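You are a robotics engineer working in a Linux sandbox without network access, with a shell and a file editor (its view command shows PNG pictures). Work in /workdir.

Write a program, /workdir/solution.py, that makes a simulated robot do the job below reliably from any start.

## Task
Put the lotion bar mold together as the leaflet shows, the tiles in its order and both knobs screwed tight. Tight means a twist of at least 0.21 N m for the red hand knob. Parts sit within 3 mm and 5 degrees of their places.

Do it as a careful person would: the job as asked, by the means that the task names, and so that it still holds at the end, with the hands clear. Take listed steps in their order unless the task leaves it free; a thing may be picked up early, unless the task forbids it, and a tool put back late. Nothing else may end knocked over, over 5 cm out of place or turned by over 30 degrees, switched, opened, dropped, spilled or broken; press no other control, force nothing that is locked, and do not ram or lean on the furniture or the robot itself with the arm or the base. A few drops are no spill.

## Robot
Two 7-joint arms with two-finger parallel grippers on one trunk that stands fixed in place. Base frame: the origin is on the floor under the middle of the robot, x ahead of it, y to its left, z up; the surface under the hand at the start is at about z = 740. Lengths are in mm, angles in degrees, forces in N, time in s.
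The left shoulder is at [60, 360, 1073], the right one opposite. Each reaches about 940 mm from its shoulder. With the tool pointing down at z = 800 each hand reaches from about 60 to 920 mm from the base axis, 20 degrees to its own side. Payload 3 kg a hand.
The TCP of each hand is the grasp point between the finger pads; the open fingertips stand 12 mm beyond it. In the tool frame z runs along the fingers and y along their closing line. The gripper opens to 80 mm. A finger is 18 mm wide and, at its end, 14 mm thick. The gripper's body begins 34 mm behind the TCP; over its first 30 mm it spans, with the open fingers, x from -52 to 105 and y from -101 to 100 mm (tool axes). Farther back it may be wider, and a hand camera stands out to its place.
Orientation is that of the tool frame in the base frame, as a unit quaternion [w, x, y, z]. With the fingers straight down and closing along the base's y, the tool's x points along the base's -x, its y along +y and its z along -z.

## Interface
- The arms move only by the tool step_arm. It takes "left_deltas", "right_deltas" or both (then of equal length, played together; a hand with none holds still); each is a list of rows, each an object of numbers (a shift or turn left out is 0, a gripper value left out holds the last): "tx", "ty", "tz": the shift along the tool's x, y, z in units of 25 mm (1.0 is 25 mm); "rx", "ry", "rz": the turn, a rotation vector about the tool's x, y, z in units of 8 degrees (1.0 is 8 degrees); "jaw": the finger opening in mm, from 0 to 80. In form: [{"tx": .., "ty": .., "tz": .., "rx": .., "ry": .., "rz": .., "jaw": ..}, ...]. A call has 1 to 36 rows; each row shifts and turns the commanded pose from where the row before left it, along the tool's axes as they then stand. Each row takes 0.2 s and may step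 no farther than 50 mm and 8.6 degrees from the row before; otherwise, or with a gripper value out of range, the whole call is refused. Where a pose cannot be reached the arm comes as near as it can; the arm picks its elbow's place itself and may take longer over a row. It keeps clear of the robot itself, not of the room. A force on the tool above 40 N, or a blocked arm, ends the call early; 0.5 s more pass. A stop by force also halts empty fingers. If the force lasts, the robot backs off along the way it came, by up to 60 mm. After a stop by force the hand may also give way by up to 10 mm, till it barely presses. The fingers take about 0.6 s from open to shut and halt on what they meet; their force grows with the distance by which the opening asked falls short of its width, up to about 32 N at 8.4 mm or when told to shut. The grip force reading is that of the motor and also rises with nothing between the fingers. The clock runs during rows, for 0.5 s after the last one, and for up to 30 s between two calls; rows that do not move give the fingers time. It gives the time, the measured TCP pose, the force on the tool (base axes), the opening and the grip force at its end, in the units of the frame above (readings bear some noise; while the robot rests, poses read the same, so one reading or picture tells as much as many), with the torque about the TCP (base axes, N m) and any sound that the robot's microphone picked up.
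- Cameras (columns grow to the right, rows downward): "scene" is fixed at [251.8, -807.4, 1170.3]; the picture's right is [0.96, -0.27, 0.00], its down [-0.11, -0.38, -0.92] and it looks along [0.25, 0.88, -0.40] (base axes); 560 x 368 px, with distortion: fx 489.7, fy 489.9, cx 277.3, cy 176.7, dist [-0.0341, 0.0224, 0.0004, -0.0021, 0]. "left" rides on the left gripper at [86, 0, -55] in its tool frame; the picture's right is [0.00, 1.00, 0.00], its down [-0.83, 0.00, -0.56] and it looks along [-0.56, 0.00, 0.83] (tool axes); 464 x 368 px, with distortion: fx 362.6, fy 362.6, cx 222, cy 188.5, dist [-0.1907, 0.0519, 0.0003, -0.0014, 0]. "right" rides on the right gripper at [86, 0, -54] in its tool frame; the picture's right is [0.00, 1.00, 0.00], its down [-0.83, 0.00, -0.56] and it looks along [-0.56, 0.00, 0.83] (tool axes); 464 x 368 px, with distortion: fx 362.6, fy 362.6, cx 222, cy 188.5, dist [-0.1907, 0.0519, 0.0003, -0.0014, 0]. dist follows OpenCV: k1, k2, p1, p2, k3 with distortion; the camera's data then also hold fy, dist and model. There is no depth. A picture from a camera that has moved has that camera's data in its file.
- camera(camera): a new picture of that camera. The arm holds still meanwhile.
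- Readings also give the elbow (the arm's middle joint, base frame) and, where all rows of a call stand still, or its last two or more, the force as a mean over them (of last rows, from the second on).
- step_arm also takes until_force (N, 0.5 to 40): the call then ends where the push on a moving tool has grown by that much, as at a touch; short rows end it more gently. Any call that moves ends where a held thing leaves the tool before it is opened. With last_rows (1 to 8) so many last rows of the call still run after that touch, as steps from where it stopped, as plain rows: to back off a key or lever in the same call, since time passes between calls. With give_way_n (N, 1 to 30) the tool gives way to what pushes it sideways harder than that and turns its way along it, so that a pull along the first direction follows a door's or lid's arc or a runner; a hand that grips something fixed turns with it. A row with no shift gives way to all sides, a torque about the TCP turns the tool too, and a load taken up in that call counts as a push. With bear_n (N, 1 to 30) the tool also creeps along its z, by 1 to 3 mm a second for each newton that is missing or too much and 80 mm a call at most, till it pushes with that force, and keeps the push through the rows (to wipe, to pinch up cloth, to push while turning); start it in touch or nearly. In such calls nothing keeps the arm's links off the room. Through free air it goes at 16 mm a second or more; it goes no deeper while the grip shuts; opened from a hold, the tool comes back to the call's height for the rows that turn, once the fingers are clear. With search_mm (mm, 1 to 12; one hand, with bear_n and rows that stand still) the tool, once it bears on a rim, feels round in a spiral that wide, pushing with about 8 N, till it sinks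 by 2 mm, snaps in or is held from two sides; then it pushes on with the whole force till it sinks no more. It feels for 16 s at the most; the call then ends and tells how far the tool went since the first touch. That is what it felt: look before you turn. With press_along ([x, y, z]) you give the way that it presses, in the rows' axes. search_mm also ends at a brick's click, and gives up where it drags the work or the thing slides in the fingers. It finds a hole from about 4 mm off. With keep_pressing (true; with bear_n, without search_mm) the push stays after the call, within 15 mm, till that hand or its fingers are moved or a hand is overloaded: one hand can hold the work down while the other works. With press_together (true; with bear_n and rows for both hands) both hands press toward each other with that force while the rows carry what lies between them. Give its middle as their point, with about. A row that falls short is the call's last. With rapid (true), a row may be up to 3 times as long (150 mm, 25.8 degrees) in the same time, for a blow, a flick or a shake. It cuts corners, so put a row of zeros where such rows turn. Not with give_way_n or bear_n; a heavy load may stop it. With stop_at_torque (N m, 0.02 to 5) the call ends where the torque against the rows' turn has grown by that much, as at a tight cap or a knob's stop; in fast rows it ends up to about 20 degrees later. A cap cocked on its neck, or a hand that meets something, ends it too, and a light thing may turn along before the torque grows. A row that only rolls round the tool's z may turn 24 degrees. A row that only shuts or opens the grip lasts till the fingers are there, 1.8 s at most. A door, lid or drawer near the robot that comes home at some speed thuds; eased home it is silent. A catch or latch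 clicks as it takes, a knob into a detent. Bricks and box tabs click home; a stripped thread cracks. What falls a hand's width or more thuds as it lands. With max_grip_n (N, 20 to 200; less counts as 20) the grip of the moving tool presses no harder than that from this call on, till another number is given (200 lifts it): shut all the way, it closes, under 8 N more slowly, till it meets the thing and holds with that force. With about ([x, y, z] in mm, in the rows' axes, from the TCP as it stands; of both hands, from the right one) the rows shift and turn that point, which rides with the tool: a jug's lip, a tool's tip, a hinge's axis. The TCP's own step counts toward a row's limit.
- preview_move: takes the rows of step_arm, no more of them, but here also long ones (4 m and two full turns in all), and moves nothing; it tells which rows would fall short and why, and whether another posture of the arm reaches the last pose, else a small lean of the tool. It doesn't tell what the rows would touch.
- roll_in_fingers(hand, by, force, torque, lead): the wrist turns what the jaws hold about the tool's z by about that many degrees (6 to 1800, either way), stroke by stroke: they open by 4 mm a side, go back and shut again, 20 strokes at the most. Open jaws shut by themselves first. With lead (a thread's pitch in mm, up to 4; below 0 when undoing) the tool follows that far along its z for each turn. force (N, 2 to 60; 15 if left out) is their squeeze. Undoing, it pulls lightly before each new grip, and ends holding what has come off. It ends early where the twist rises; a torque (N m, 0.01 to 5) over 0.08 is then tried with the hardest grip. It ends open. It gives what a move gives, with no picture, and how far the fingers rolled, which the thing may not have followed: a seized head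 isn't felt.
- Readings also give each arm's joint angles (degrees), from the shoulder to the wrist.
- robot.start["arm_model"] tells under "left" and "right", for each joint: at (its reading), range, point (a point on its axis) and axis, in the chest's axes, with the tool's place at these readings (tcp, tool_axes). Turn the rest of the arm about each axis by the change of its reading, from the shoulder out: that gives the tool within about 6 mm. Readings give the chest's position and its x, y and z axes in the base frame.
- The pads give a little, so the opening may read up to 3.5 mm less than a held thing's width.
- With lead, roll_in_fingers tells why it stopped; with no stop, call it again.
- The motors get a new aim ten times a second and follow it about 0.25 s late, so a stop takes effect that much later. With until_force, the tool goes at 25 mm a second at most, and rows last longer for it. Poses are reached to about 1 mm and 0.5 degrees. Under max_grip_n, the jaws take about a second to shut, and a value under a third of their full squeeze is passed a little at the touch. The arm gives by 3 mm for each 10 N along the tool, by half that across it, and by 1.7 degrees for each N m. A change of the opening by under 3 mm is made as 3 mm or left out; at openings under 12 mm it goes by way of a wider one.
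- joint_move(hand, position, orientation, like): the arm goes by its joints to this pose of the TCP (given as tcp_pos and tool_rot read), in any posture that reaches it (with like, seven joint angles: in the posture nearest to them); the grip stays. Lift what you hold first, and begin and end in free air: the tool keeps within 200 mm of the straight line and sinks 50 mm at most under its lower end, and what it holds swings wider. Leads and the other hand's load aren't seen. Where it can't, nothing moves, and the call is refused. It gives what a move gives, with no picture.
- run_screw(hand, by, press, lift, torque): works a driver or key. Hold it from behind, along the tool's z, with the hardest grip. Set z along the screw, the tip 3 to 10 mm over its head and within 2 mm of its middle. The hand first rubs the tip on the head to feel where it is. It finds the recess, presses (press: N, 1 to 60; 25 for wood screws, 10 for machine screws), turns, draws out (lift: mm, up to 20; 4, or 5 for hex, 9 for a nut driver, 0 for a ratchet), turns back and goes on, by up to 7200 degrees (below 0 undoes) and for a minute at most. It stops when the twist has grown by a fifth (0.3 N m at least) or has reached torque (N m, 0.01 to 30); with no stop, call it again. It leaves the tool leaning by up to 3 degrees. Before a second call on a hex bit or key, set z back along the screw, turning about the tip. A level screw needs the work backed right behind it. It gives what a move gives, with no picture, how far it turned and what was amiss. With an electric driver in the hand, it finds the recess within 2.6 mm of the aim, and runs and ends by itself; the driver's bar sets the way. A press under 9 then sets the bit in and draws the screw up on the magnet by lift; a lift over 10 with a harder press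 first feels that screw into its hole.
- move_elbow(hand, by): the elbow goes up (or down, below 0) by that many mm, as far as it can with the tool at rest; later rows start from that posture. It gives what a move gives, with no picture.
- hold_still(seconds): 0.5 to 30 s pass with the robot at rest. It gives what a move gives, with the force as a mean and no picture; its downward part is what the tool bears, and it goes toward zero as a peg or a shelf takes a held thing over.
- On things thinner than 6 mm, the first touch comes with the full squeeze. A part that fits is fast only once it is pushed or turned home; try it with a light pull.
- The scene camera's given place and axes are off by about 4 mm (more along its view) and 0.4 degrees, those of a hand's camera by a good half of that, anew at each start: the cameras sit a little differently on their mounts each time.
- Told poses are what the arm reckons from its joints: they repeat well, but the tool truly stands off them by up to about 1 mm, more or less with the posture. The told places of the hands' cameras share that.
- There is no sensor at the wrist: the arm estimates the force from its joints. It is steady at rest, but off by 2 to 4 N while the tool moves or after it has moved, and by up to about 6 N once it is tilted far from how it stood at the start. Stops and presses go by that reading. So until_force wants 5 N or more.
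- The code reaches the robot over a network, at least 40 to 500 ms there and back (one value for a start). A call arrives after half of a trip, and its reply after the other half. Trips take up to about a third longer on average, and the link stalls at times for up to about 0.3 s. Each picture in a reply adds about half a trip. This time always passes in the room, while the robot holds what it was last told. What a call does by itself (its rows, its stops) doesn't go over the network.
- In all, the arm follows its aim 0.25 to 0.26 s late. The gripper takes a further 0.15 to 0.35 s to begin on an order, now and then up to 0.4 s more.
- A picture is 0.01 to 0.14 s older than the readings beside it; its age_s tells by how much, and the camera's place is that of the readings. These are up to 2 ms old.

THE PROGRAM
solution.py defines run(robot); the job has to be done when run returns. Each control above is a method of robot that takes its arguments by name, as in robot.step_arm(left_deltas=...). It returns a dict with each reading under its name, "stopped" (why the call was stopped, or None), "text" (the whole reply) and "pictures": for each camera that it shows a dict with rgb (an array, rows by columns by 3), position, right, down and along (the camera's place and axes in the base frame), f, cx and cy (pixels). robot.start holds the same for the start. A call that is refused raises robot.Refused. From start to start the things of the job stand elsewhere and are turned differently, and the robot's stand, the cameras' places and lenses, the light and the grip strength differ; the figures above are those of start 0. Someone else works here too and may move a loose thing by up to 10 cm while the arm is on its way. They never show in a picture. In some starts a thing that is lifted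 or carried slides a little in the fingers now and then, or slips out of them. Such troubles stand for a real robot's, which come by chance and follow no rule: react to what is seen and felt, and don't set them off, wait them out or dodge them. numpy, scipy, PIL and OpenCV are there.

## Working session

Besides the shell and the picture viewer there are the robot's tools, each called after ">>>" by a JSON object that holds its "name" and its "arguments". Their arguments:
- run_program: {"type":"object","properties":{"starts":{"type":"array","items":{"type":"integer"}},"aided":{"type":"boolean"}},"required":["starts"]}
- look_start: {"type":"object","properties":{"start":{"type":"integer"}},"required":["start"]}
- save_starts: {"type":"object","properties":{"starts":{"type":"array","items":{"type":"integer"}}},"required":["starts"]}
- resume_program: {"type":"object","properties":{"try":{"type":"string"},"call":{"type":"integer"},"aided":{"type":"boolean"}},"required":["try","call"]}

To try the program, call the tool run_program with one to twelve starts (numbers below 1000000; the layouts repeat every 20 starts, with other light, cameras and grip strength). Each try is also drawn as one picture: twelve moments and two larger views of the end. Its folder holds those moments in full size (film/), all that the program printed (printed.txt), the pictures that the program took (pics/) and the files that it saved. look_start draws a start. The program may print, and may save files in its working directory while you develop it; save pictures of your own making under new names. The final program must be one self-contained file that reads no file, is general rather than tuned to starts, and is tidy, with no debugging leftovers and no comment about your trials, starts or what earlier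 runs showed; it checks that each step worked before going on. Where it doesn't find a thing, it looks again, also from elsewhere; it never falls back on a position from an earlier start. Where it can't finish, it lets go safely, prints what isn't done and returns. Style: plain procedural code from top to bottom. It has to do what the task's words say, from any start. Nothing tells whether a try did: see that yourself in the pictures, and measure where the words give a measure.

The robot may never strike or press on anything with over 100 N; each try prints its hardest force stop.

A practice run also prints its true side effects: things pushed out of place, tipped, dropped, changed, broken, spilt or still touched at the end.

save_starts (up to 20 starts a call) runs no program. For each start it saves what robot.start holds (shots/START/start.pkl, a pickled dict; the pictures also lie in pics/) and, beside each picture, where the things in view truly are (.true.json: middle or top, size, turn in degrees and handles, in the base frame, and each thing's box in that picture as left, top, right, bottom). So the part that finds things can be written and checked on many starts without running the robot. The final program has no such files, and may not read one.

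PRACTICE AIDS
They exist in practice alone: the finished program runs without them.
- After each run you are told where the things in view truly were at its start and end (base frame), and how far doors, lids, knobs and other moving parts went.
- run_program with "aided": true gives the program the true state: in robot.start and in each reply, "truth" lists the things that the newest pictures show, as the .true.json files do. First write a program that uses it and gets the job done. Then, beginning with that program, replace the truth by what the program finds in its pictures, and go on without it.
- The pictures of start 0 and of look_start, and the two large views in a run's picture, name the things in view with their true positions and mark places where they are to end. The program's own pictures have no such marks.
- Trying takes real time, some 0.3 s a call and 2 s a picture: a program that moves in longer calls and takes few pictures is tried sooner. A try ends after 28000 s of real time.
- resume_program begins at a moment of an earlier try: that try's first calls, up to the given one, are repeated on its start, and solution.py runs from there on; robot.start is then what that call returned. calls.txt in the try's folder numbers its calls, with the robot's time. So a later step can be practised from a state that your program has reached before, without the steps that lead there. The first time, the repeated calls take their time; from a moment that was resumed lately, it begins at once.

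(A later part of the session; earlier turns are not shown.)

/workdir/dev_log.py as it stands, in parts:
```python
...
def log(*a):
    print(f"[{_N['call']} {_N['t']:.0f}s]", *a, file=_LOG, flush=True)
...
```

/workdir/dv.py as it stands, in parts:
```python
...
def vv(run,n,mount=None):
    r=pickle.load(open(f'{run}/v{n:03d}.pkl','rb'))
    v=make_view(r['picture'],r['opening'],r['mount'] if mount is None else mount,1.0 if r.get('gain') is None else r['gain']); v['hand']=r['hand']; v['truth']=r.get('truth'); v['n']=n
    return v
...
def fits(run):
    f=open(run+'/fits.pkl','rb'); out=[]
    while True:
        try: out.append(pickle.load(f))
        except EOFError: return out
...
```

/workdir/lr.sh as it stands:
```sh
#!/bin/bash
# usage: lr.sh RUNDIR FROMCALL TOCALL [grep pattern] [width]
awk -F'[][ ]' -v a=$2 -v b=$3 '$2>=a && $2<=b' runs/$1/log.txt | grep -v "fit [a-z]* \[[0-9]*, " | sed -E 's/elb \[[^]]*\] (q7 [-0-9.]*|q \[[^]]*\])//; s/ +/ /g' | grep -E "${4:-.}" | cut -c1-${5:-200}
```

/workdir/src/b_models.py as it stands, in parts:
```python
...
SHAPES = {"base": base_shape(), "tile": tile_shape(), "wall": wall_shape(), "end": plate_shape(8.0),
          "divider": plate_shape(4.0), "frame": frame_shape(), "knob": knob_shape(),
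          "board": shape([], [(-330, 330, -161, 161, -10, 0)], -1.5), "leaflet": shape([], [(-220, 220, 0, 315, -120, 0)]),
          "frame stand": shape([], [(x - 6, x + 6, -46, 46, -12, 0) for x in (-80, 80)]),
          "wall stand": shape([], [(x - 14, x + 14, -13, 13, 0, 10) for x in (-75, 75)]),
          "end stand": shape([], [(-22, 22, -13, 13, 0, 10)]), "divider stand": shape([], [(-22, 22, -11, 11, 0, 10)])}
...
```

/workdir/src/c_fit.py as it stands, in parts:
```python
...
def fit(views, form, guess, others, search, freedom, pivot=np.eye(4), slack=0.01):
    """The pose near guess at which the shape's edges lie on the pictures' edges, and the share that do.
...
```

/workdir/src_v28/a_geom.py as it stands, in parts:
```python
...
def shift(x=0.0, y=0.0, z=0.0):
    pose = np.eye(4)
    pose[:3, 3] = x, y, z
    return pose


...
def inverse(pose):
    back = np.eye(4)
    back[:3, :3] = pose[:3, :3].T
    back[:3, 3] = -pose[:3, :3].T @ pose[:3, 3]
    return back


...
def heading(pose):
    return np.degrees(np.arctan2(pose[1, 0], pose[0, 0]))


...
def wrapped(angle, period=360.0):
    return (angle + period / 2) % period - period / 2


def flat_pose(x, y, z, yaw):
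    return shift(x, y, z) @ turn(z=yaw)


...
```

View /workdir/tmp/a.png

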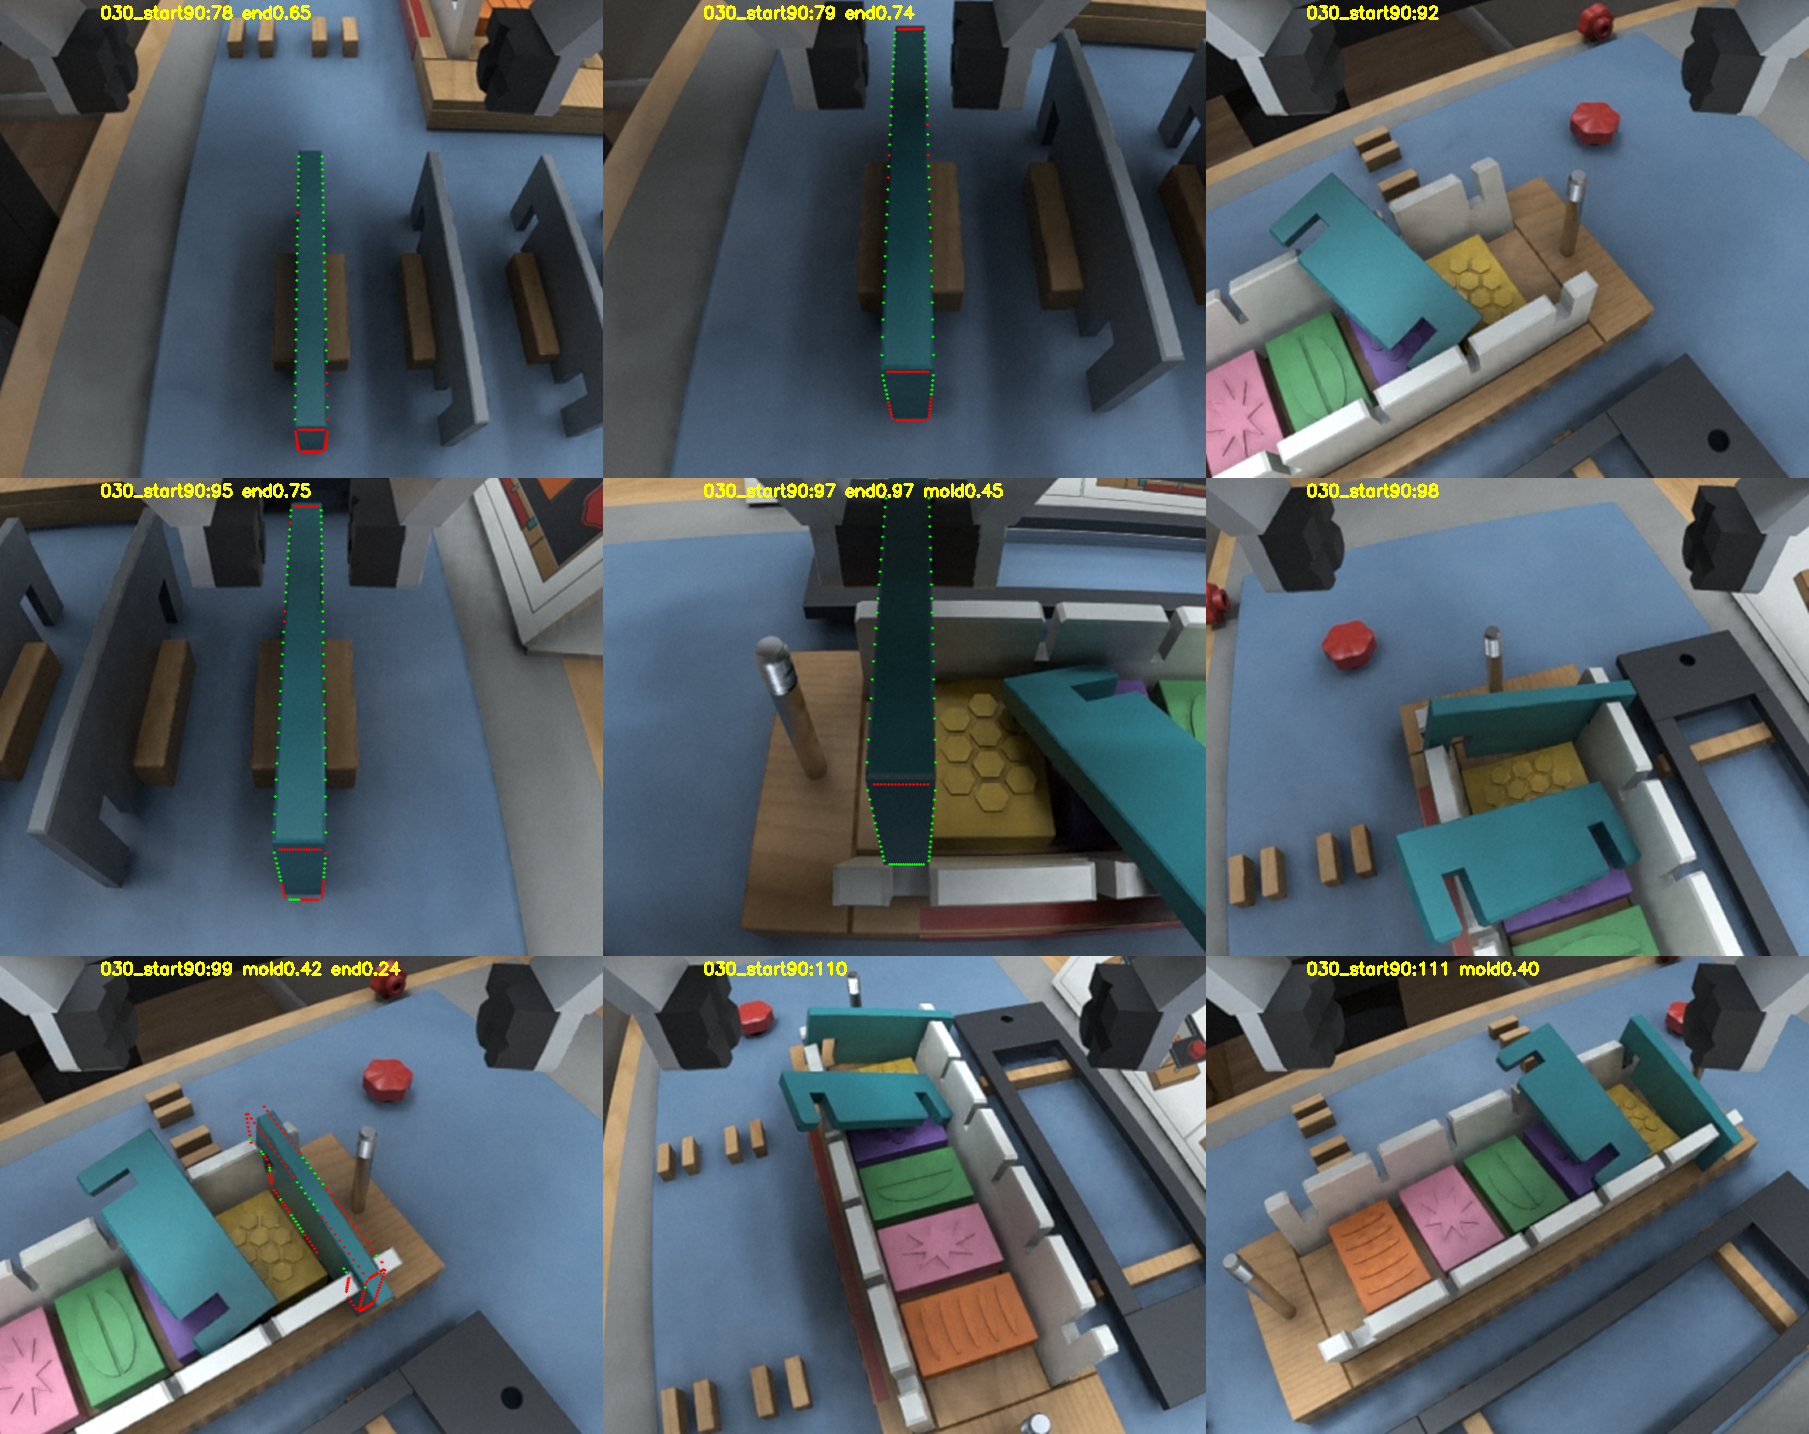

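```bash
cd /workdir && ./lr.sh 030_start85 500 570 "TURN_KNOB|MISFIT|SITS|REPLY|INSPECT|look" 330 | sed 's/red knob <[^>]*>//' | cut -c1-300; python ov.py 3 1.3 030_start85:135 030_start85:136 030_start85:137 030_start85:138 030_start85:139 030_start85:140 030_start85:141 030_start85:142 030_start85:143
```

```text
[503 1191s] look 132
[503 1191s] MISFIT []  <[-133. 0. 66.] h0.0 l0.0> -> <[-1.4 -0.4 2.9] h23.9 l0.3> (1.1s)
[503 1191s] SITS  <[-133. 0. 66.] h0.0 l0.0> <[-1.4 -0.4 2.9] h23.9 l0.3> -> True (0.0s)
[506 1243s] REPLY roll_in_fingers {'hand': 'left', 'by': 570.0, 'lead': 1.25, 'force': 60, 'torque': 0.6} | fingers rolled: 570.0 / strokes: 6
[509 1246s] look 133
[509 1246s] MISFIT []  <[-133. 0. 66.] h0.0 l0.0> -> <[1. 1.4 1.6] h25.8 l0.3> (1.0s)
[509 1246s] SITS  <[-133. 0. 66.] h0.0 l0.0> <[1. 1.4 1.6] h25.8 l0.3> -> True (0.0s)
[509 1246s] TURN_KNOB  <[-133. 0. 66.] h0.0 l0.0> -> True (2.2s)
[515 1260s] look 134
[515 1260s] MISFIT []  <[133. 0. 66.] h0.0 l0.0> -> <[ 0.9 -0.2 1.6] h21.3 l0.1> (0.9s)
[515 1260s] SITS  <[133. 0. 66.] h0.0 l0.0> <[ 0.9 -0.2 1.6] h21.3 l0.1> -> True (0.0s)
[518 1297s] REPLY roll_in_fingers {'hand': 'right', 'by': 210.0, 'lead': 1.25, 'force': 60, 'torque': 0.6} | fingers rolled: 210.0 / strokes: 4
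[521 1300s] look 135
[521 1300s] MISFIT []  <[133. 0. 66.] h0.0 l0.0> -> <[ 1.3 -1.2 2.3] h20.7 l0.2> (1.2s)
[521 1300s] SITS  <[133. 0. 66.] h0.0 l0.0> <[ 1.3 -1.2 2.3] h20.7 l0.2> -> True (0.0s)
[521 1300s] TURN_KNOB  <[133. 0. 66.] h0.0 l0.0> -> True (2.2s)
[527 1311s] look 136
[527 1311s] MISFIT []  <[-133. 0. 66.] h0.0 l0.0> -> <[-1.3 -0.3 2.9] h22.4 l0.2> (1.1s)
[527 1311s] SITS  <[-133. 0. 66.] h0.0 l0.0> <[-1.3 -0.3 2.9] h22.4 l0.2> -> True (0.0s)
[530 1378s] REPLY roll_in_fingers {'hand': 'left', 'by': 570.0, 'lead': 1.25, 'force': 60, 'torque': 0.6} | fingers rolled: 488.0 / strokes: 7
[533 1381s] look 137
[533 1381s] MISFIT []  <[-133. 0. 66.] h0.0 l0.0> -> <[ 0.2 -1.8 2.7] h-24.0 l0.2> (1.1s)
[533 1381s] SITS  <[-133. 0. 66.] h0.0 l0.0> <[ 0.2 -1.8 2.7] h-24.0 l0.2> -> True (0.0s)
[533 1381s] TURN_KNOB  <[-133. 0. 66.] h0.0 l0.0> -> False (2.3s)
[539 1391s] look 138
[539 1391s] MISFIT []  <[133. 0. 66.] h0.0 l0.0> -> <[ 1. -0.2 1.7] h20.8 l0.2> (0.9s)
[539 1391s] SITS  <[133. 0. 66.] h0.0 l0.0> <[ 1. -0.2 1.7] h20.8 l0.2> -> True (0.0s)
[542 1433s] REPLY roll_in_fingers {'hand': 'right', 'by': 210.0, 'lead': 1.25, 'force': 60, 'torque': 0.6} the twist at the wrist rose to the torque asked for | fingers rolled: 199.0 / strokes: 4
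[545 1436s] look 139
[545 1436s] MISFIT []  <[133. 0. 66.] h0.0 l0.0> -> <[ 0.8 -1.2 1.8] h20.3 l0.2> (1.4s)
[545 1436s] SITS  <[133. 0. 66.] h0.0 l0.0> <[ 0.8 -1.2 1.8] h20.3 l0.2> -> True (0.0s)
[545 1436s] TURN_KNOB  <[133. 0. 66.] h0.0 l0.0> -> True (2.4s)
[551 1446s] look 140
[551 1446s] MISFIT []  <[-133. 0. 66.] h0.0 l0.0> -> <[-1.3 -0.8 2.2] h25.7 l0.1> (1.1s)
[551 1446s] SITS  <[-133. 0. 66.] h0.0 l0.0> <[-1.3 -0.8 2.2] h25.7 l0.1> -> True (0.0s)
[554 1490s] REPLY roll_in_fingers {'hand': 'left', 'by': 390.0, 'lead': 1.25, 'force': 60, 'torque': 0.6} the grip shut on nothing | fingers rolled: 217.0 / strokes: 3
[557 1493s] look 141
[557 1493s] MISFIT []  <[-133. 0. 66.] h0.0 l0.0> -> None (0.9s)
[557 1493s] SITS  <[-133. 0. 66.] h0.0 l0.0> None -> False (0.0s)
[560 1498s] look 142
[562 1501s] look 143
[562 1501s] MISFIT [ ]  <[-133. 0. 66.] h0.0 l0.0> -> None (3.9s)
[564 1506s] look 144
[566 1510s] look 145
[566 1510s] INSPECT  -> False (0.2s)
[570 1515s] look 146
```

View /workdir/tmp/a.png

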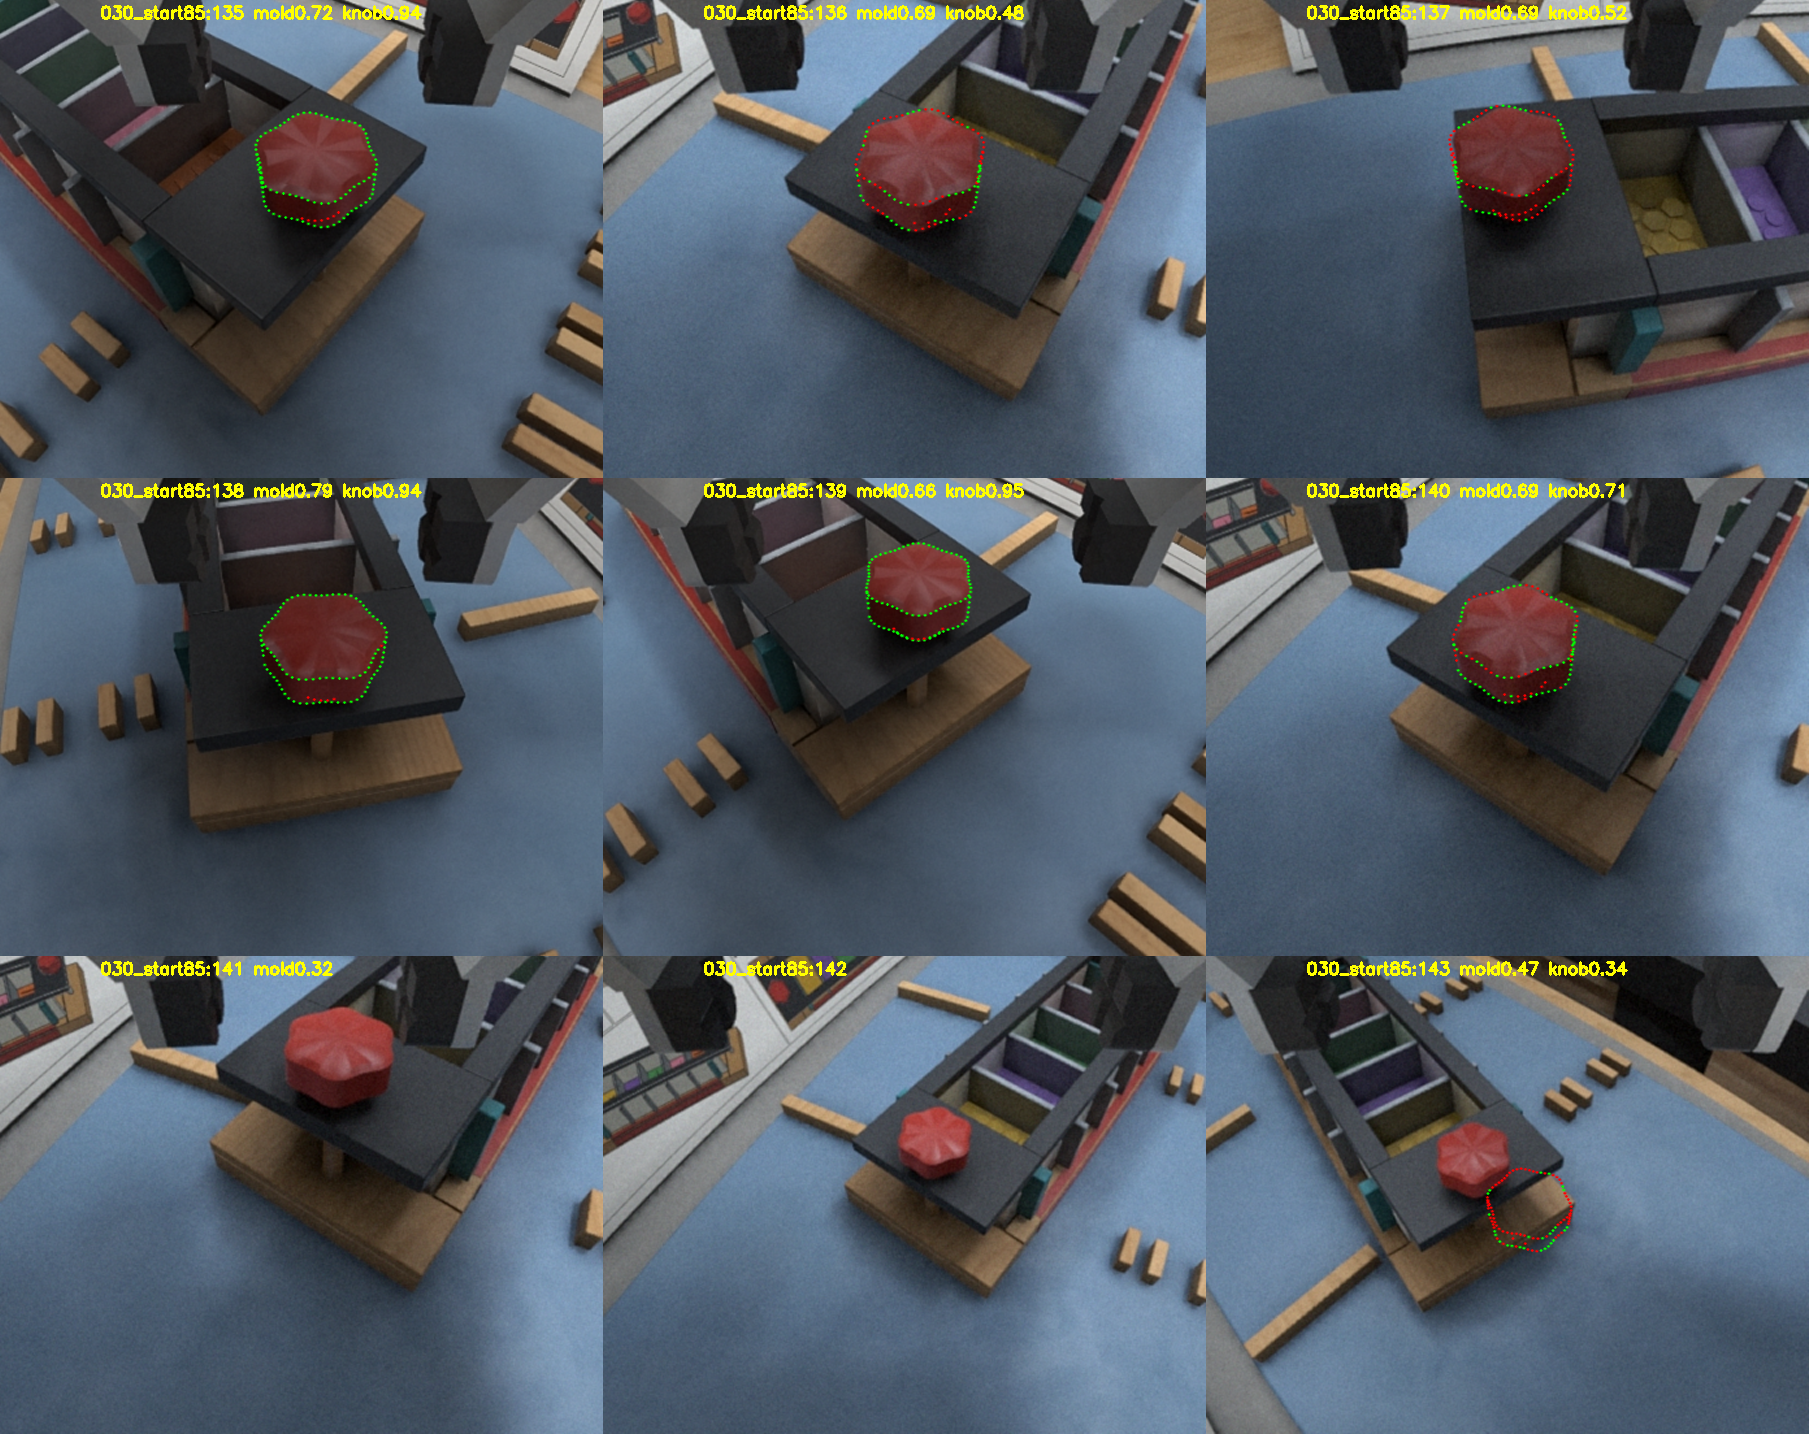

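```bash
cd /workdir && grep -E "fit (knob|mold) \[(13[2-7]|14[0-3]|142, 143|156, 157|158, 159)\]" runs/030_start85/log.txt | sed -E 's/ +/ /g' | cut -c1-100; grep -E "MEASURE_MOLD|FIND_MOLD" runs/030_start85/log.txt | head -5
```

```text
[503 1191s] fit mold [132] [ 0.87 -0.57 -0.75 0.01 0.02 -0.33] 0.59
[503 1191s] fit mold [132] [ 1.22 -0.93 -0.98 0.01 -0.01 -0.49] 0.67
[503 1191s] fit mold [132] [ 1.15 -0.82 -1. 0.02 -0.03 -0.31] 0.67
[503 1191s] fit knob [132] [-0.28 0.01 -0.08 0.01 -0.06 0.48] 0.27
[503 1191s] fit knob [132] [ 0.06 -0.05 -0.05 -0.09 0.04 -0.01] 0.22
[503 1191s] fit knob [132] [-0.71 0.12 -0.69 -0.01 -0.3 2.02] 0.66
[503 1191s] fit knob [132] [-1.44 -1.4 -3.49 0.44 -0.36 -2.36] 0.25
[503 1191s] fit knob [132] [-1.32 0.36 -2.38 -0.1 -0.35 0.61] 0.2
[503 1191s] fit knob [132] [-1.43 0.11 -3.65 -0.06 -0.25 3.94] 0.9
[509 1246s] fit mold [133] [-0.51 -0.84 -0.26 0.01 -0.01 -0.54] 0.53
[509 1246s] fit mold [133] [-0.96 -1.16 -0.6 0.02 -0.05 -0.48] 0.66
[509 1246s] fit mold [133] [-0.97 -1.34 -0.47 -0. -0.05 -0.72] 0.63
[509 1246s] fit knob [133] [ 0.07 0.07 -0.14 0.04 0.06 0.56] 0.18
[509 1246s] fit knob [133] [-0.08 0.04 -0.07 -0. 0.02 -0.27] 0.21
[509 1246s] fit knob [133] [ 0.14 -0.04 -0.11 -0.04 -0.05 -0.77] 0.22
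[509 1246s] fit knob [133] [ 0.14 2.21 -3.85 -0.47 0.06 -0.19] 0.35
[509 1246s] fit knob [133] [ 1.8 1.87 -4.15 -0.55 0.54 -0.47] 0.26
[509 1246s] fit knob [133] [ 1.39 1. -4.91 -0.09 0.26 5.76] 0.84
[515 1260s] fit mold [134] [-0.66 -0.62 0.04 0. -0.01 -0.02] 0.44
[515 1260s] fit mold [134] [-0.73 2.31 0.14 -0.01 -0.04 -0.14] 0.79
[515 1260s] fit knob [134] [ 0.27 -0.15 -0.39 0.02 0.07 0.14] 0.23
[515 1260s] fit knob [134] [ 0.06 -0.05 -0.22 0.01 0.01 -0.94] 0.25
[515 1260s] fit knob [134] [ 0.81 -0.47 -1.39 0.08 0.07 1.33] 0.92
[515 1260s] fit knob [134] [ 2.08 0.68 -3.4 -0.17 0.65 -1.16] 0.24
[515 1260s] fit knob [134] [ 1.88 -1.18 -3.53 0.29 0.51 0.5 ] 0.2
[515 1260s] fit knob [134] [ 1.12 -0.68 -4.5 -0.03 -0.03 1.3 ] 0.92
[521 1300s] fit mold [135] [-0.32 0.07 0.01 -0. 0. -0.09] 0.39
[521 1300s] fit mold [135] [-0.65 -0.62 -0.44 0.03 0.02 -0.65] 0.72
[521 1300s] fit mold [135] [-0.64 -0.64 -0.44 0.03 0.02 -0.64] 0.72
[521 1300s] fit knob [135] [ 0.39 0.06 -0.25 0.06 0.14 -0.38] 0.25
[521 1300s] fit knob [135] [ 0.1 -0.27 -0.32 0.1 0.02 -0.44] 0.2
[521 1300s] fit knob [135] [-0.09 0. -0.07 -0. -0.05 0.48] 0.29
[521 1300s] fit knob [135] [ 1.41 -0.07 -2.74 0.07 0.33 0.48] 0.21
[521 1300s] fit knob [135] [ 2.17 -0.95 -3.79 0.29 0.53 0.7 ] 0.25
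[521 1300s] fit knob [135] [ 0.84 -1.54 -4.23 0.17 -0.04 0.75] 0.94
[527 1311s] fit mold [136] [ 0.86 -0.92 -0.3 -0.01 -0.01 0.07] 0.48
[527 1311s] fit mold [136] [ 1.18 -1.64 -0.46 0.01 -0.02 0.22] 0.61
[527 1311s] fit mold [136] [ 1.33 -2.43 -0.6 -0. -0.03 -0.22] 0.69
[527 1311s] fit knob [136] [-0.11 0.02 -0.4 -0.03 -0.03 0.28] 0.23
[527 1311s] fit knob [136] [-0.17 0.12 -0.3 -0.09 0. -0.11] 0.19
[527 1311s] fit knob [136] [-0.25 -0.06 -0.22 0.07 -0.15 -0.39] 0.36
[527 1311s] fit knob [136] [-1.27 -1.16 -3.58 0.32 -0.16 -1.19] 0.32
[527 1311s] fit knob [136] [-1.25 -1.47 -3.37 0.39 -0.29 0.49] 0.18
[527 1311s] fit knob [136] [-1.38 0.15 -3.61 -0.14 -0.05 2.41] 0.48
[533 1381s] fit mold [137] [-0.45 0.14 -0.02 -0. 0. 0.2 ] 0.32
[533 1381s] fit mold [137] [-0.23 0.25 0.93 0.02 0.05 -0.2 ] 0.27
[533 1381s] fit mold [137] [-1.85 1.84 -0.59 0.01 -0.04 -1.49] 0.69
[533 1381s] fit knob [137] [ 0.03 -0.07 -0.07 0.01 0.04 -0.38] 0.26
[533 1381s] fit knob [137] [ 0.09 -0.18 -0.42 -0.11 0. -0.38] 0.3
[533 1381s] fit knob [137] [ 0.2 -0.02 0.1 0.05 0.01 -0.08] 0.2
[533 1381s] fit knob [137] [ 0.8 -1.58 -3.82 0.1 0.16 -3.98] 0.52
[533 1381s] fit knob [137] [ 1.4 -1.31 -2.8 0.2 0.27 0.49] 0.27
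[533 1381s] fit knob [137] [-0.59 -1.87 -3.8 0.44 -0.23 3.16] 0.49
[551 1446s] fit mold [140] [ 0.62 -0.44 -0.63 0.02 -0.03 -0.37] 0.55
[551 1446s] fit mold [140] [ 0.71 -0.84 -0.71 0. -0.04 -0.62] 0.64
[551 1446s] fit mold [140] [ 0.8 -1.17 -0.84 0.02 -0.05 -0.62] 0.69
[551 1446s] fit knob [140] [ 0. -0.03 0.22 0.04 -0.01 -0.29] 0.17
[551 1446s] fit knob [140] [-0.14 -0.2 -0.2 0.1 0.01 0.09] 0.25
[551 1446s] fit knob [140] [ 0.04 -0.14 0.08 -0.03 0.06 1.22] 0.24
[551 1446s] fit knob [140] [-0.94 -1.58 -3.82 0.3 -0.05 -2.53] 0.48
[551 1446s] fit knob [140] [-1.59 -0.08 -2.28 0.11 -0.49 0.35] 0.19
[551 1446s] fit knob [140] [-1.48 -0.33 -4.31 -0.09 -0.03 5.7 ] 0.71
[557 1493s] fit mold [141] [-0.2 0.38 0.14 -0. 0.01 0.19] 0.26
[557 1493s] fit mold [141] [-0.31 0.77 0.21 -0.01 0.01 -0.16] 0.28
[557 1493s] fit mold [141] [-4.03 0.61 -0.01 0. -0.02 -0.67] 0.23
[557 1493s] fit mold [141] [-3.68 -1.94 -0.31 0.01 -0.03 -4.01] 0.32
[562 1501s] fit mold [142, 143] [-0.16 -0.39 -0.06 -0.01 -0.01 -0.22] 0.27
[562 1501s] fit mold [142, 143] [-2.31 -0.04 -1.05 0. 0. -0.54] 0.26
[562 1501s] fit mold [142, 143] [-4.17 -0.06 -0.83 -0. -0.01 -1.09] 0.29
[562 1501s] fit mold [142, 143] [-11.78 -0.49 -1.14 -0. -0.03 -3.54] 0.47
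[562 1501s] fit knob [142, 143] [-0.1 -0.19 -0.04 -0.02 -0.02 0.19] 0.25
[562 1501s] fit knob [142, 143] [ 0.19 -0.22 -0. 0.06 0.05 0.22] 0.29
[562 1501s] fit knob [142, 143] [ 0.11 -0.27 -0.14 0.1 0.02 -0.61] 0.24
[562 1501s] fit knob [142, 143] [-0.01 -2.49 -2.73 0.61 -0. 0.97] 0.34
[562 1501s] fit knob [142, 143] [-0.68 -2.21 -2.63 0.53 -0.29 -0.25] 0.3
[562 1501s] fit knob [142, 143] [ 1.3 -1.39 -0.6 0.37 0.37 0.05] 0.28
[607 1566s] fit mold [156, 157] [-5.38 0.6 -0.59 0.01 -0.01 -0.01] 0.51
[34 40s] FIND_MOLD  [     ] -> True (2.2s)
[39 50s] MEASURE_MOLD  -> True (0.3s)
[607 1566s] MEASURE_MOLD  -> True (1.7s)
[647 1621s] MEASURE_MOLD  -> True (1.5s)
[691 1687s] MEASURE_MOLD  -> True (1.6s)
```

```bash
cd /workdir && cat > t_turn.py <<'E'
"""re-measures knob headings before and after each roll"""
from dv import *
import re
def knob_fit(v,guess,others):
    res=[]
    for yaw in (-24,-12,0,12,24):
        p,s=fit([v],SHAPES['knob'],guess@flat_pose(0,0,5,yaw),others,(3,3,6,0,0,0),(2,2,3,2,2,8))
        res.append((s,p))
    s,p=max(res,key=lambda r:r[0])
    p2,s2=fit([v],SHAPES['knob'],p,others,(0.5,0.5,0.5,0,0,8),(2,2,3,2,2,8))
    return (s2,p2) if s2>s else (s,p)
for run in sys.argv[1:]:
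    F=fits(run); L=open(run+'/log.txt').read().splitlines(); out=[]
    for i,l in enumerate(L):
        if 'REPLY roll_in' in l:
            n0=int([x for x in L[:i] if ' look ' in x][-1].split()[-1]); n1=int([x for x in L[i:] if ' look ' in x][0].split()[-1])
            rolled=float(re.search(r'fingers rolled: (\S+)',l)[1]); r=[]
            for n in (n0,n1):
                ks=[f for f in F if f[0]==[n] and f[1]=='knob']
                if len(ks)<6: break
                seat=ks[1][2]@shift(z=-3); s,p=knob_fit(vv(run,n),seat,[(SHAPES[a],b) for a,b in ks[1][4] if a!='mold'])
                o=inverse(seat)@p; r.append((o[2,3],heading(o),s,heading(seat),max(k[3][1] for k in ks)))
            if len(r)==2: print(run[5:],l.split("'hand': '")[1][0],f"roll {rolled:4.0f} z {r[0][0]:.1f}>{r[1][0]:.1f} turned {wrapped(r[0][1]-r[1][1],60):5.1f} lag {wrapped(rolled-(r[0][1]-r[1][1]),60):5.1f} mold {wrapped(r[0][3]-r[1][3]):4.1f} s {r[0][2]:.2f} {r[1][2]:.2f} ({r[0][4]:.2f} {r[1][4]:.2f})",'twist' if 'twist' in l else '',flush=True)
E
(python t_turn.py runs/030_start8[0-5] > tmp/p1.txt & python t_turn.py runs/030_start8[6-9] runs/030_start91 > tmp/p2.txt; wait); cat tmp/p1.txt tmp/p2.txt | sed 's/030_start//'
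```

```text
80 r roll  870 z 8.2>5.1 turned  28.3 lag   1.7 mold  0.6 s 0.97 0.94 (0.54 0.94) 
80 l roll  870 z 8.4>4.5 turned -29.9 lag  -0.1 mold  0.1 s 0.89 0.90 (0.82 0.91) 
80 r roll  870 z 5.3>2.4 turned  29.7 lag   0.3 mold  0.7 s 0.95 0.93 (0.93 0.93) 
80 l roll  870 z 5.5>2.0 turned -27.0 lag  -3.0 mold -0.1 s 0.94 0.89 (0.93 0.82) 
80 r roll  439 z 2.5>1.2 turned -16.1 lag -24.9 mold  0.0 s 0.95 0.93 (0.94 0.93) twist
80 l roll  510 z 2.8>0.8 turned  -5.0 lag -25.0 mold  0.0 s 0.87 0.98 (0.88 0.68) 
80 r roll   21 z 1.4>1.6 turned   0.2 lag  20.8 mold -0.1 s 0.95 0.86 (0.94 0.82) twist
80 l roll   21 z 1.7>1.4 turned   1.1 lag  19.9 mold  0.1 s 0.96 0.96 (0.77 0.81) twist
81 l roll  870 z 7.6>4.9 turned -29.0 lag  -1.0 mold -0.0 s 0.93 0.88 (0.91 0.87) 
81 l roll  870 z 7.6>4.9 turned -29.9 lag  -0.1 mold -0.2 s 0.93 0.94 (0.52 0.94) 
81 l roll  870 z 4.7>2.3 turned  28.7 lag   1.3 mold -0.0 s 0.89 0.83 (0.86 0.83) 
81 l roll  870 z 5.2>2.1 turned -27.8 lag  -2.2 mold -0.4 s 0.92 0.96 (0.92 0.95) 
81 l roll  270 z 2.1>0.8 turned -29.8 lag  -0.2 mold  0.1 s 0.89 0.93 (0.88 0.65) 
81 l roll  330 z 2.3>0.9 turned -27.6 lag  -2.4 mold -0.2 s 0.93 0.99 (0.92 0.94) 
81 l roll  270 z 1.2>0.8 turned -16.2 lag -13.8 mold  0.3 s 0.96 1.00 (0.85 0.88) 
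81 l roll  270 z 1.6>1.3 turned -22.1 lag  -7.9 mold  0.1 s 0.93 0.97 (0.93 0.88) 
81 l roll  210 z 1.0>1.2 turned   1.1 lag  28.9 mold -0.1 s 0.99 0.99 (0.96 0.96) 
81 l roll  210 z 1.4>1.3 turned   0.5 lag  29.5 mold  0.1 s 0.95 0.95 (0.93 0.92) 
82 r roll  870 z 8.5>4.9 turned -28.8 lag  -1.2 mold -0.1 s 0.93 0.93 (0.79 0.88) 
82 l roll  870 z 7.7>5.1 turned -28.5 lag  -1.5 mold -0.2 s 0.91 0.93 (0.91 0.93) 
82 r roll  870 z 5.6>2.2 turned  27.6 lag   2.4 mold  0.4 s 0.93 0.92 (0.93 0.88) 
82 l roll  870 z 5.1>2.4 turned -27.1 lag  -2.9 mold -0.3 s 0.91 0.94 (0.77 0.94) 
82 r roll  450 z 2.8>1.1 turned  20.4 lag   9.6 mold -0.2 s 0.88 0.90 (0.86 0.78) 
82 l roll  330 z 2.3>1.5 turned -29.0 lag  -1.0 mold -0.3 s 0.93 0.93 (0.93 0.93) 
82 r roll  450 z 1.8>1.0 turned   2.6 lag  27.4 mold  0.2 s 0.87 0.92 (0.81 0.64) 
82 l roll  270 z 1.6>1.7 turned -25.5 lag  -4.5 mold  0.3 s 0.94 0.92 (0.89 0.92) 
82 r roll  362 z 2.0>1.4 turned   3.6 lag  -1.6 mold  5.4 s 0.85 0.97 (0.68 0.35) twist
82 l roll  270 z 1.5>1.7 turned   1.3 lag  28.7 mold  0.0 s 0.86 0.86 (0.85 0.63) 
83 r roll  870 z 8.4>5.0 turned  29.5 lag   0.5 mold  0.3 s 0.91 0.89 (0.92 0.84) 
83 l roll  870 z 8.1>5.1 turned -27.7 lag  -2.3 mold -0.3 s 0.92 0.90 (0.92 0.87) 
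83 r roll  870 z 6.4>2.3 turned -27.3 lag  -2.7 mold  0.2 s 0.88 0.88 (0.87 0.88) 
83 l roll  870 z 5.3>2.3 turned -29.2 lag  -0.8 mold -0.3 s 0.96 0.93 (0.88 0.93) 
83 r roll  690 z 3.5>0.9 turned -12.5 lag -17.5 mold  0.4 s 0.87 0.99 (0.87 0.78) 
83 l roll  510 z 2.3>1.3 turned   9.4 lag  20.6 mold -0.2 s 0.93 0.97 (0.93 0.85) 
83 r roll  450 z 2.1>1.9 turned   0.9 lag  29.1 mold  2.1 s 0.91 0.84 (0.90 0.74) 
83 l roll  330 z 1.5>1.1 turned   1.8 lag  28.2 mold  0.1 s 0.94 0.90 (0.82 0.79) 
84 r roll  870 z 8.4>5.1 turned  29.6 lag   0.4 mold  0.6 s 0.93 0.88 (0.93 0.79) 
84 l roll  870 z 8.1>4.6 turned -26.9 lag  -3.1 mold -0.3 s 0.86 0.89 (0.66 0.90) 
84 r roll  870 z 6.0>2.5 turned -26.2 lag  -3.8 mold  0.5 s 0.89 0.86 (0.85 0.88) 
84 l roll  870 z 5.4>2.2 turned -29.9 lag  -0.1 mold -0.2 s 0.91 0.86 (0.88 0.89) 
84 r roll  630 z 3.3>1.6 turned -22.2 lag  -7.8 mold  1.2 s 0.91 0.80 (0.90 0.87) 
84 l roll  510 z 2.4>0.7 turned  -4.5 lag -25.5 mold  0.3 s 0.89 0.91 (0.86 0.41) 
84 r roll  210 z 2.0>1.3 turned   0.2 lag  29.8 mold  0.7 s 0.91 0.90 (0.92 0.90) 
84 l roll  287 z 1.3>1.0 turned  -3.0 lag -10.0 mold  0.5 s 0.89 0.90 (0.61 0.69) twist
85 r roll  870 z 8.9>5.1 turned  27.1 lag   2.9 mold  0.2 s 0.89 0.87 (0.89 0.86) 
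85 l roll  870 z 7.7>4.8 turned -26.9 lag  -3.1 mold -0.2 s 0.92 0.90 (0.46 0.90) 
85 r roll  870 z 6.0>2.7 turned -26.9 lag  -3.1 mold  0.3 s 0.86 0.88 (0.86 0.88) 
85 l roll  870 z 4.8>2.3 turned -27.7 lag  -2.3 mold -0.5 s 0.93 0.90 (0.93 0.89) 
85 r roll  630 z 3.3>1.5 turned -22.2 lag  -7.8 mold  0.4 s 0.90 0.83 (0.90 0.86) 
85 l roll  570 z 2.6>1.1 turned  -3.7 lag -26.3 mold  0.5 s 0.89 0.98 (0.90 0.84) 
85 r roll  210 z 1.9>2.1 turned  -1.3 lag -28.7 mold  0.6 s 0.94 0.94 (0.92 0.94) 
85 l roll  488 z 1.5>1.2 turned  -0.9 lag   8.9 mold  1.5 s 0.99 0.93 (0.48 0.52) 
85 r roll  199 z 1.9>1.5 turned   1.8 lag  17.2 mold -0.0 s 0.94 0.94 (0.94 0.95) twist
86 l roll  870 z 8.4>4.9 turned  28.6 lag   1.4 mold  0.3 s 0.88 0.85 (0.79 0.86) 
86 r roll  870 z 8.2>5.2 turned  29.5 lag   0.5 mold  0.2 s 0.93 0.94 (0.92 0.92) 
86 l roll  870 z 5.3>2.4 turned -29.0 lag  -1.0 mold  0.3 s 0.92 0.90 (0.92 0.80) 
86 r roll  870 z 5.2>2.5 turned -28.7 lag  -1.3 mold  0.1 s 0.93 0.94 (0.71 0.94) 
86 l roll  421 z 2.9>1.3 turned  20.5 lag -19.5 mold  0.0 s 0.91 0.90 (0.86 0.53) twist
86 r roll  450 z 2.2>1.9 turned  13.7 lag  16.3 mold  0.3 s 0.92 0.87 (0.92 0.88) 
86 l roll   55 z 1.3>1.4 turned  -0.5 lag  -4.5 mold  0.2 s 0.96 0.88 (0.88 0.84) twist
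86 r roll  249 z 2.1>1.4 turned  20.9 lag -11.9 mold  0.7 s 0.91 0.88 (0.91 0.87) twist
87 l roll  870 z 7.3>5.3 turned  28.6 lag   1.4 mold -0.1 s 0.84 0.86 (0.85 0.83) 
87 l roll  870 z 7.8>5.1 turned -27.6 lag  -2.4 mold  0.1 s 0.92 0.90 (0.53 0.91) 
87 l roll  870 z 4.6>2.9 turned  27.7 lag   2.3 mold  0.1 s 0.85 0.84 (0.82 0.84) 
87 l roll  870 z 5.3>2.6 turned -28.0 lag  -2.0 mold -0.0 s 0.91 0.92 (0.91 0.91) 
87 l roll  270 z 2.2>1.7 turned  27.7 lag   2.3 mold  0.2 s 0.87 0.87 (0.86 0.59) 
87 l roll  390 z 2.5>1.9 turned  29.7 lag   0.3 mold -0.3 s 0.88 0.91 (0.87 0.91) 
87 l roll  163 z 1.0>1.4 turned -21.6 lag   4.6 mold  0.0 s 0.93 0.93 (0.84 0.88) twist
87 l roll  198 z 1.7>1.7 turned -13.4 lag -28.6 mold  0.8 s 0.91 0.91 (0.90 0.83) twist
88 r roll  870 z 8.9>5.1 turned  29.3 lag   0.7 mold  0.0 s 0.84 0.88 (0.63 0.87) 
88 l roll  870 z 7.3>5.0 turned -25.4 lag  -4.6 mold -0.2 s 0.90 0.91 (0.59 0.92) 
88 r roll  870 z 6.2>2.4 turned -30.0 lag  -0.0 mold  0.0 s 0.90 0.85 (0.91 0.68) 
88 l roll  870 z 4.9>2.1 turned -27.6 lag  -2.4 mold -0.2 s 0.94 0.93 (0.93 0.94) 
88 r roll  420 z 3.1>1.8 turned -29.7 lag  29.7 mold  0.0 s 0.86 0.92 (0.79 0.92) twist
88 l roll  390 z 1.9>1.5 turned  29.3 lag   0.7 mold  0.1 s 0.90 0.90 (0.90 0.90) 
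88 r roll  204 z 2.0>1.8 turned   1.0 lag  23.0 mold  0.8 s 0.91 0.86 (0.91 0.86) twist
88 l roll  210 z 1.4>1.5 turned -19.1 lag -10.9 mold  0.9 s 0.98 0.89 (0.94 0.89) 
88 r roll  390 z 2.2>1.9 turned   0.8 lag  29.2 mold  0.9 s 0.91 0.85 (0.91 0.84) 
88 l roll  210 z 1.1>1.6 turned   7.0 lag  23.0 mold  0.7 s 0.98 0.92 (0.94 0.79) 
89 r roll  870 z 8.1>4.7 turned -28.6 lag  -1.4 mold  0.2 s 0.94 0.89 (0.94 0.74) 
89 l roll  870 z 7.8>4.5 turned -28.2 lag  -1.8 mold -0.2 s 0.88 0.85 (0.59 0.83) 
89 r roll  870 z 5.8>2.2 turned -28.3 lag  -1.7 mold  0.3 s 0.89 0.91 (0.86 0.90) 
89 l roll  586 z 5.3>3.3 turned -15.0 lag   1.0 mold -0.3 s 0.87 0.91 (0.85 0.92) 
89 r roll  510 z 3.0>0.9 turned -15.7 lag -14.3 mold  0.4 s 0.89 1.00 (0.88 0.79) 
89 l roll  570 z 3.0>1.4 turned -28.3 lag  -1.7 mold -0.0 s 0.96 0.99 (0.93 0.93) 
89 r roll  390 z 1.8>1.1 turned   0.6 lag  29.4 mold  0.8 s 0.91 0.99 (0.90 0.81) 
89 l roll  330 z 1.3>1.6 turned  11.1 lag  18.9 mold  0.6 s 0.99 0.95 (0.89 0.72) 
89 r roll  450 z 1.8>1.4 turned   0.4 lag  29.6 mold  0.7 s 0.91 0.91 (0.86 0.87) 
89 l roll  454 z 1.1>1.0 turned   1.1 lag -27.1 mold  0.2 s 0.92 0.90 (0.54 0.54) twist
91 r roll  870 z 8.2>4.9 turned  28.3 lag   1.7 mold  0.5 s 0.92 0.93 (0.92 0.93) 
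91 l roll  870 z 8.1>4.5 turned  30.0 lag   0.0 mold -0.3 s 0.90 0.87 (0.88 0.87) 
91 r roll  870 z 5.4>2.4 turned -29.6 lag  -0.4 mold  0.1 s 0.94 0.96 (0.91 0.96) 
91 l roll  870 z 5.0>1.5 turned  29.5 lag   0.5 mold -0.2 s 0.93 0.87 (0.93 0.69) 
91 r roll  450 z 2.6>1.0 turned  23.2 lag   6.8 mold  0.1 s 0.91 0.91 (0.91 0.92) 
91 l roll  450 z 2.6>0.8 turned   9.0 lag  21.0 mold -0.4 s 0.91 0.98 (0.71 0.96) 
91 r roll  210 z 1.3>0.9 turned   1.3 lag  28.7 mold  0.7 s 0.92 0.94 (0.88 0.94) 
91 l roll  210 z 1.4>1.4 turned   2.4 lag  27.6 mold  0.2 s 0.99 1.00 (0.99 1.00) 
```

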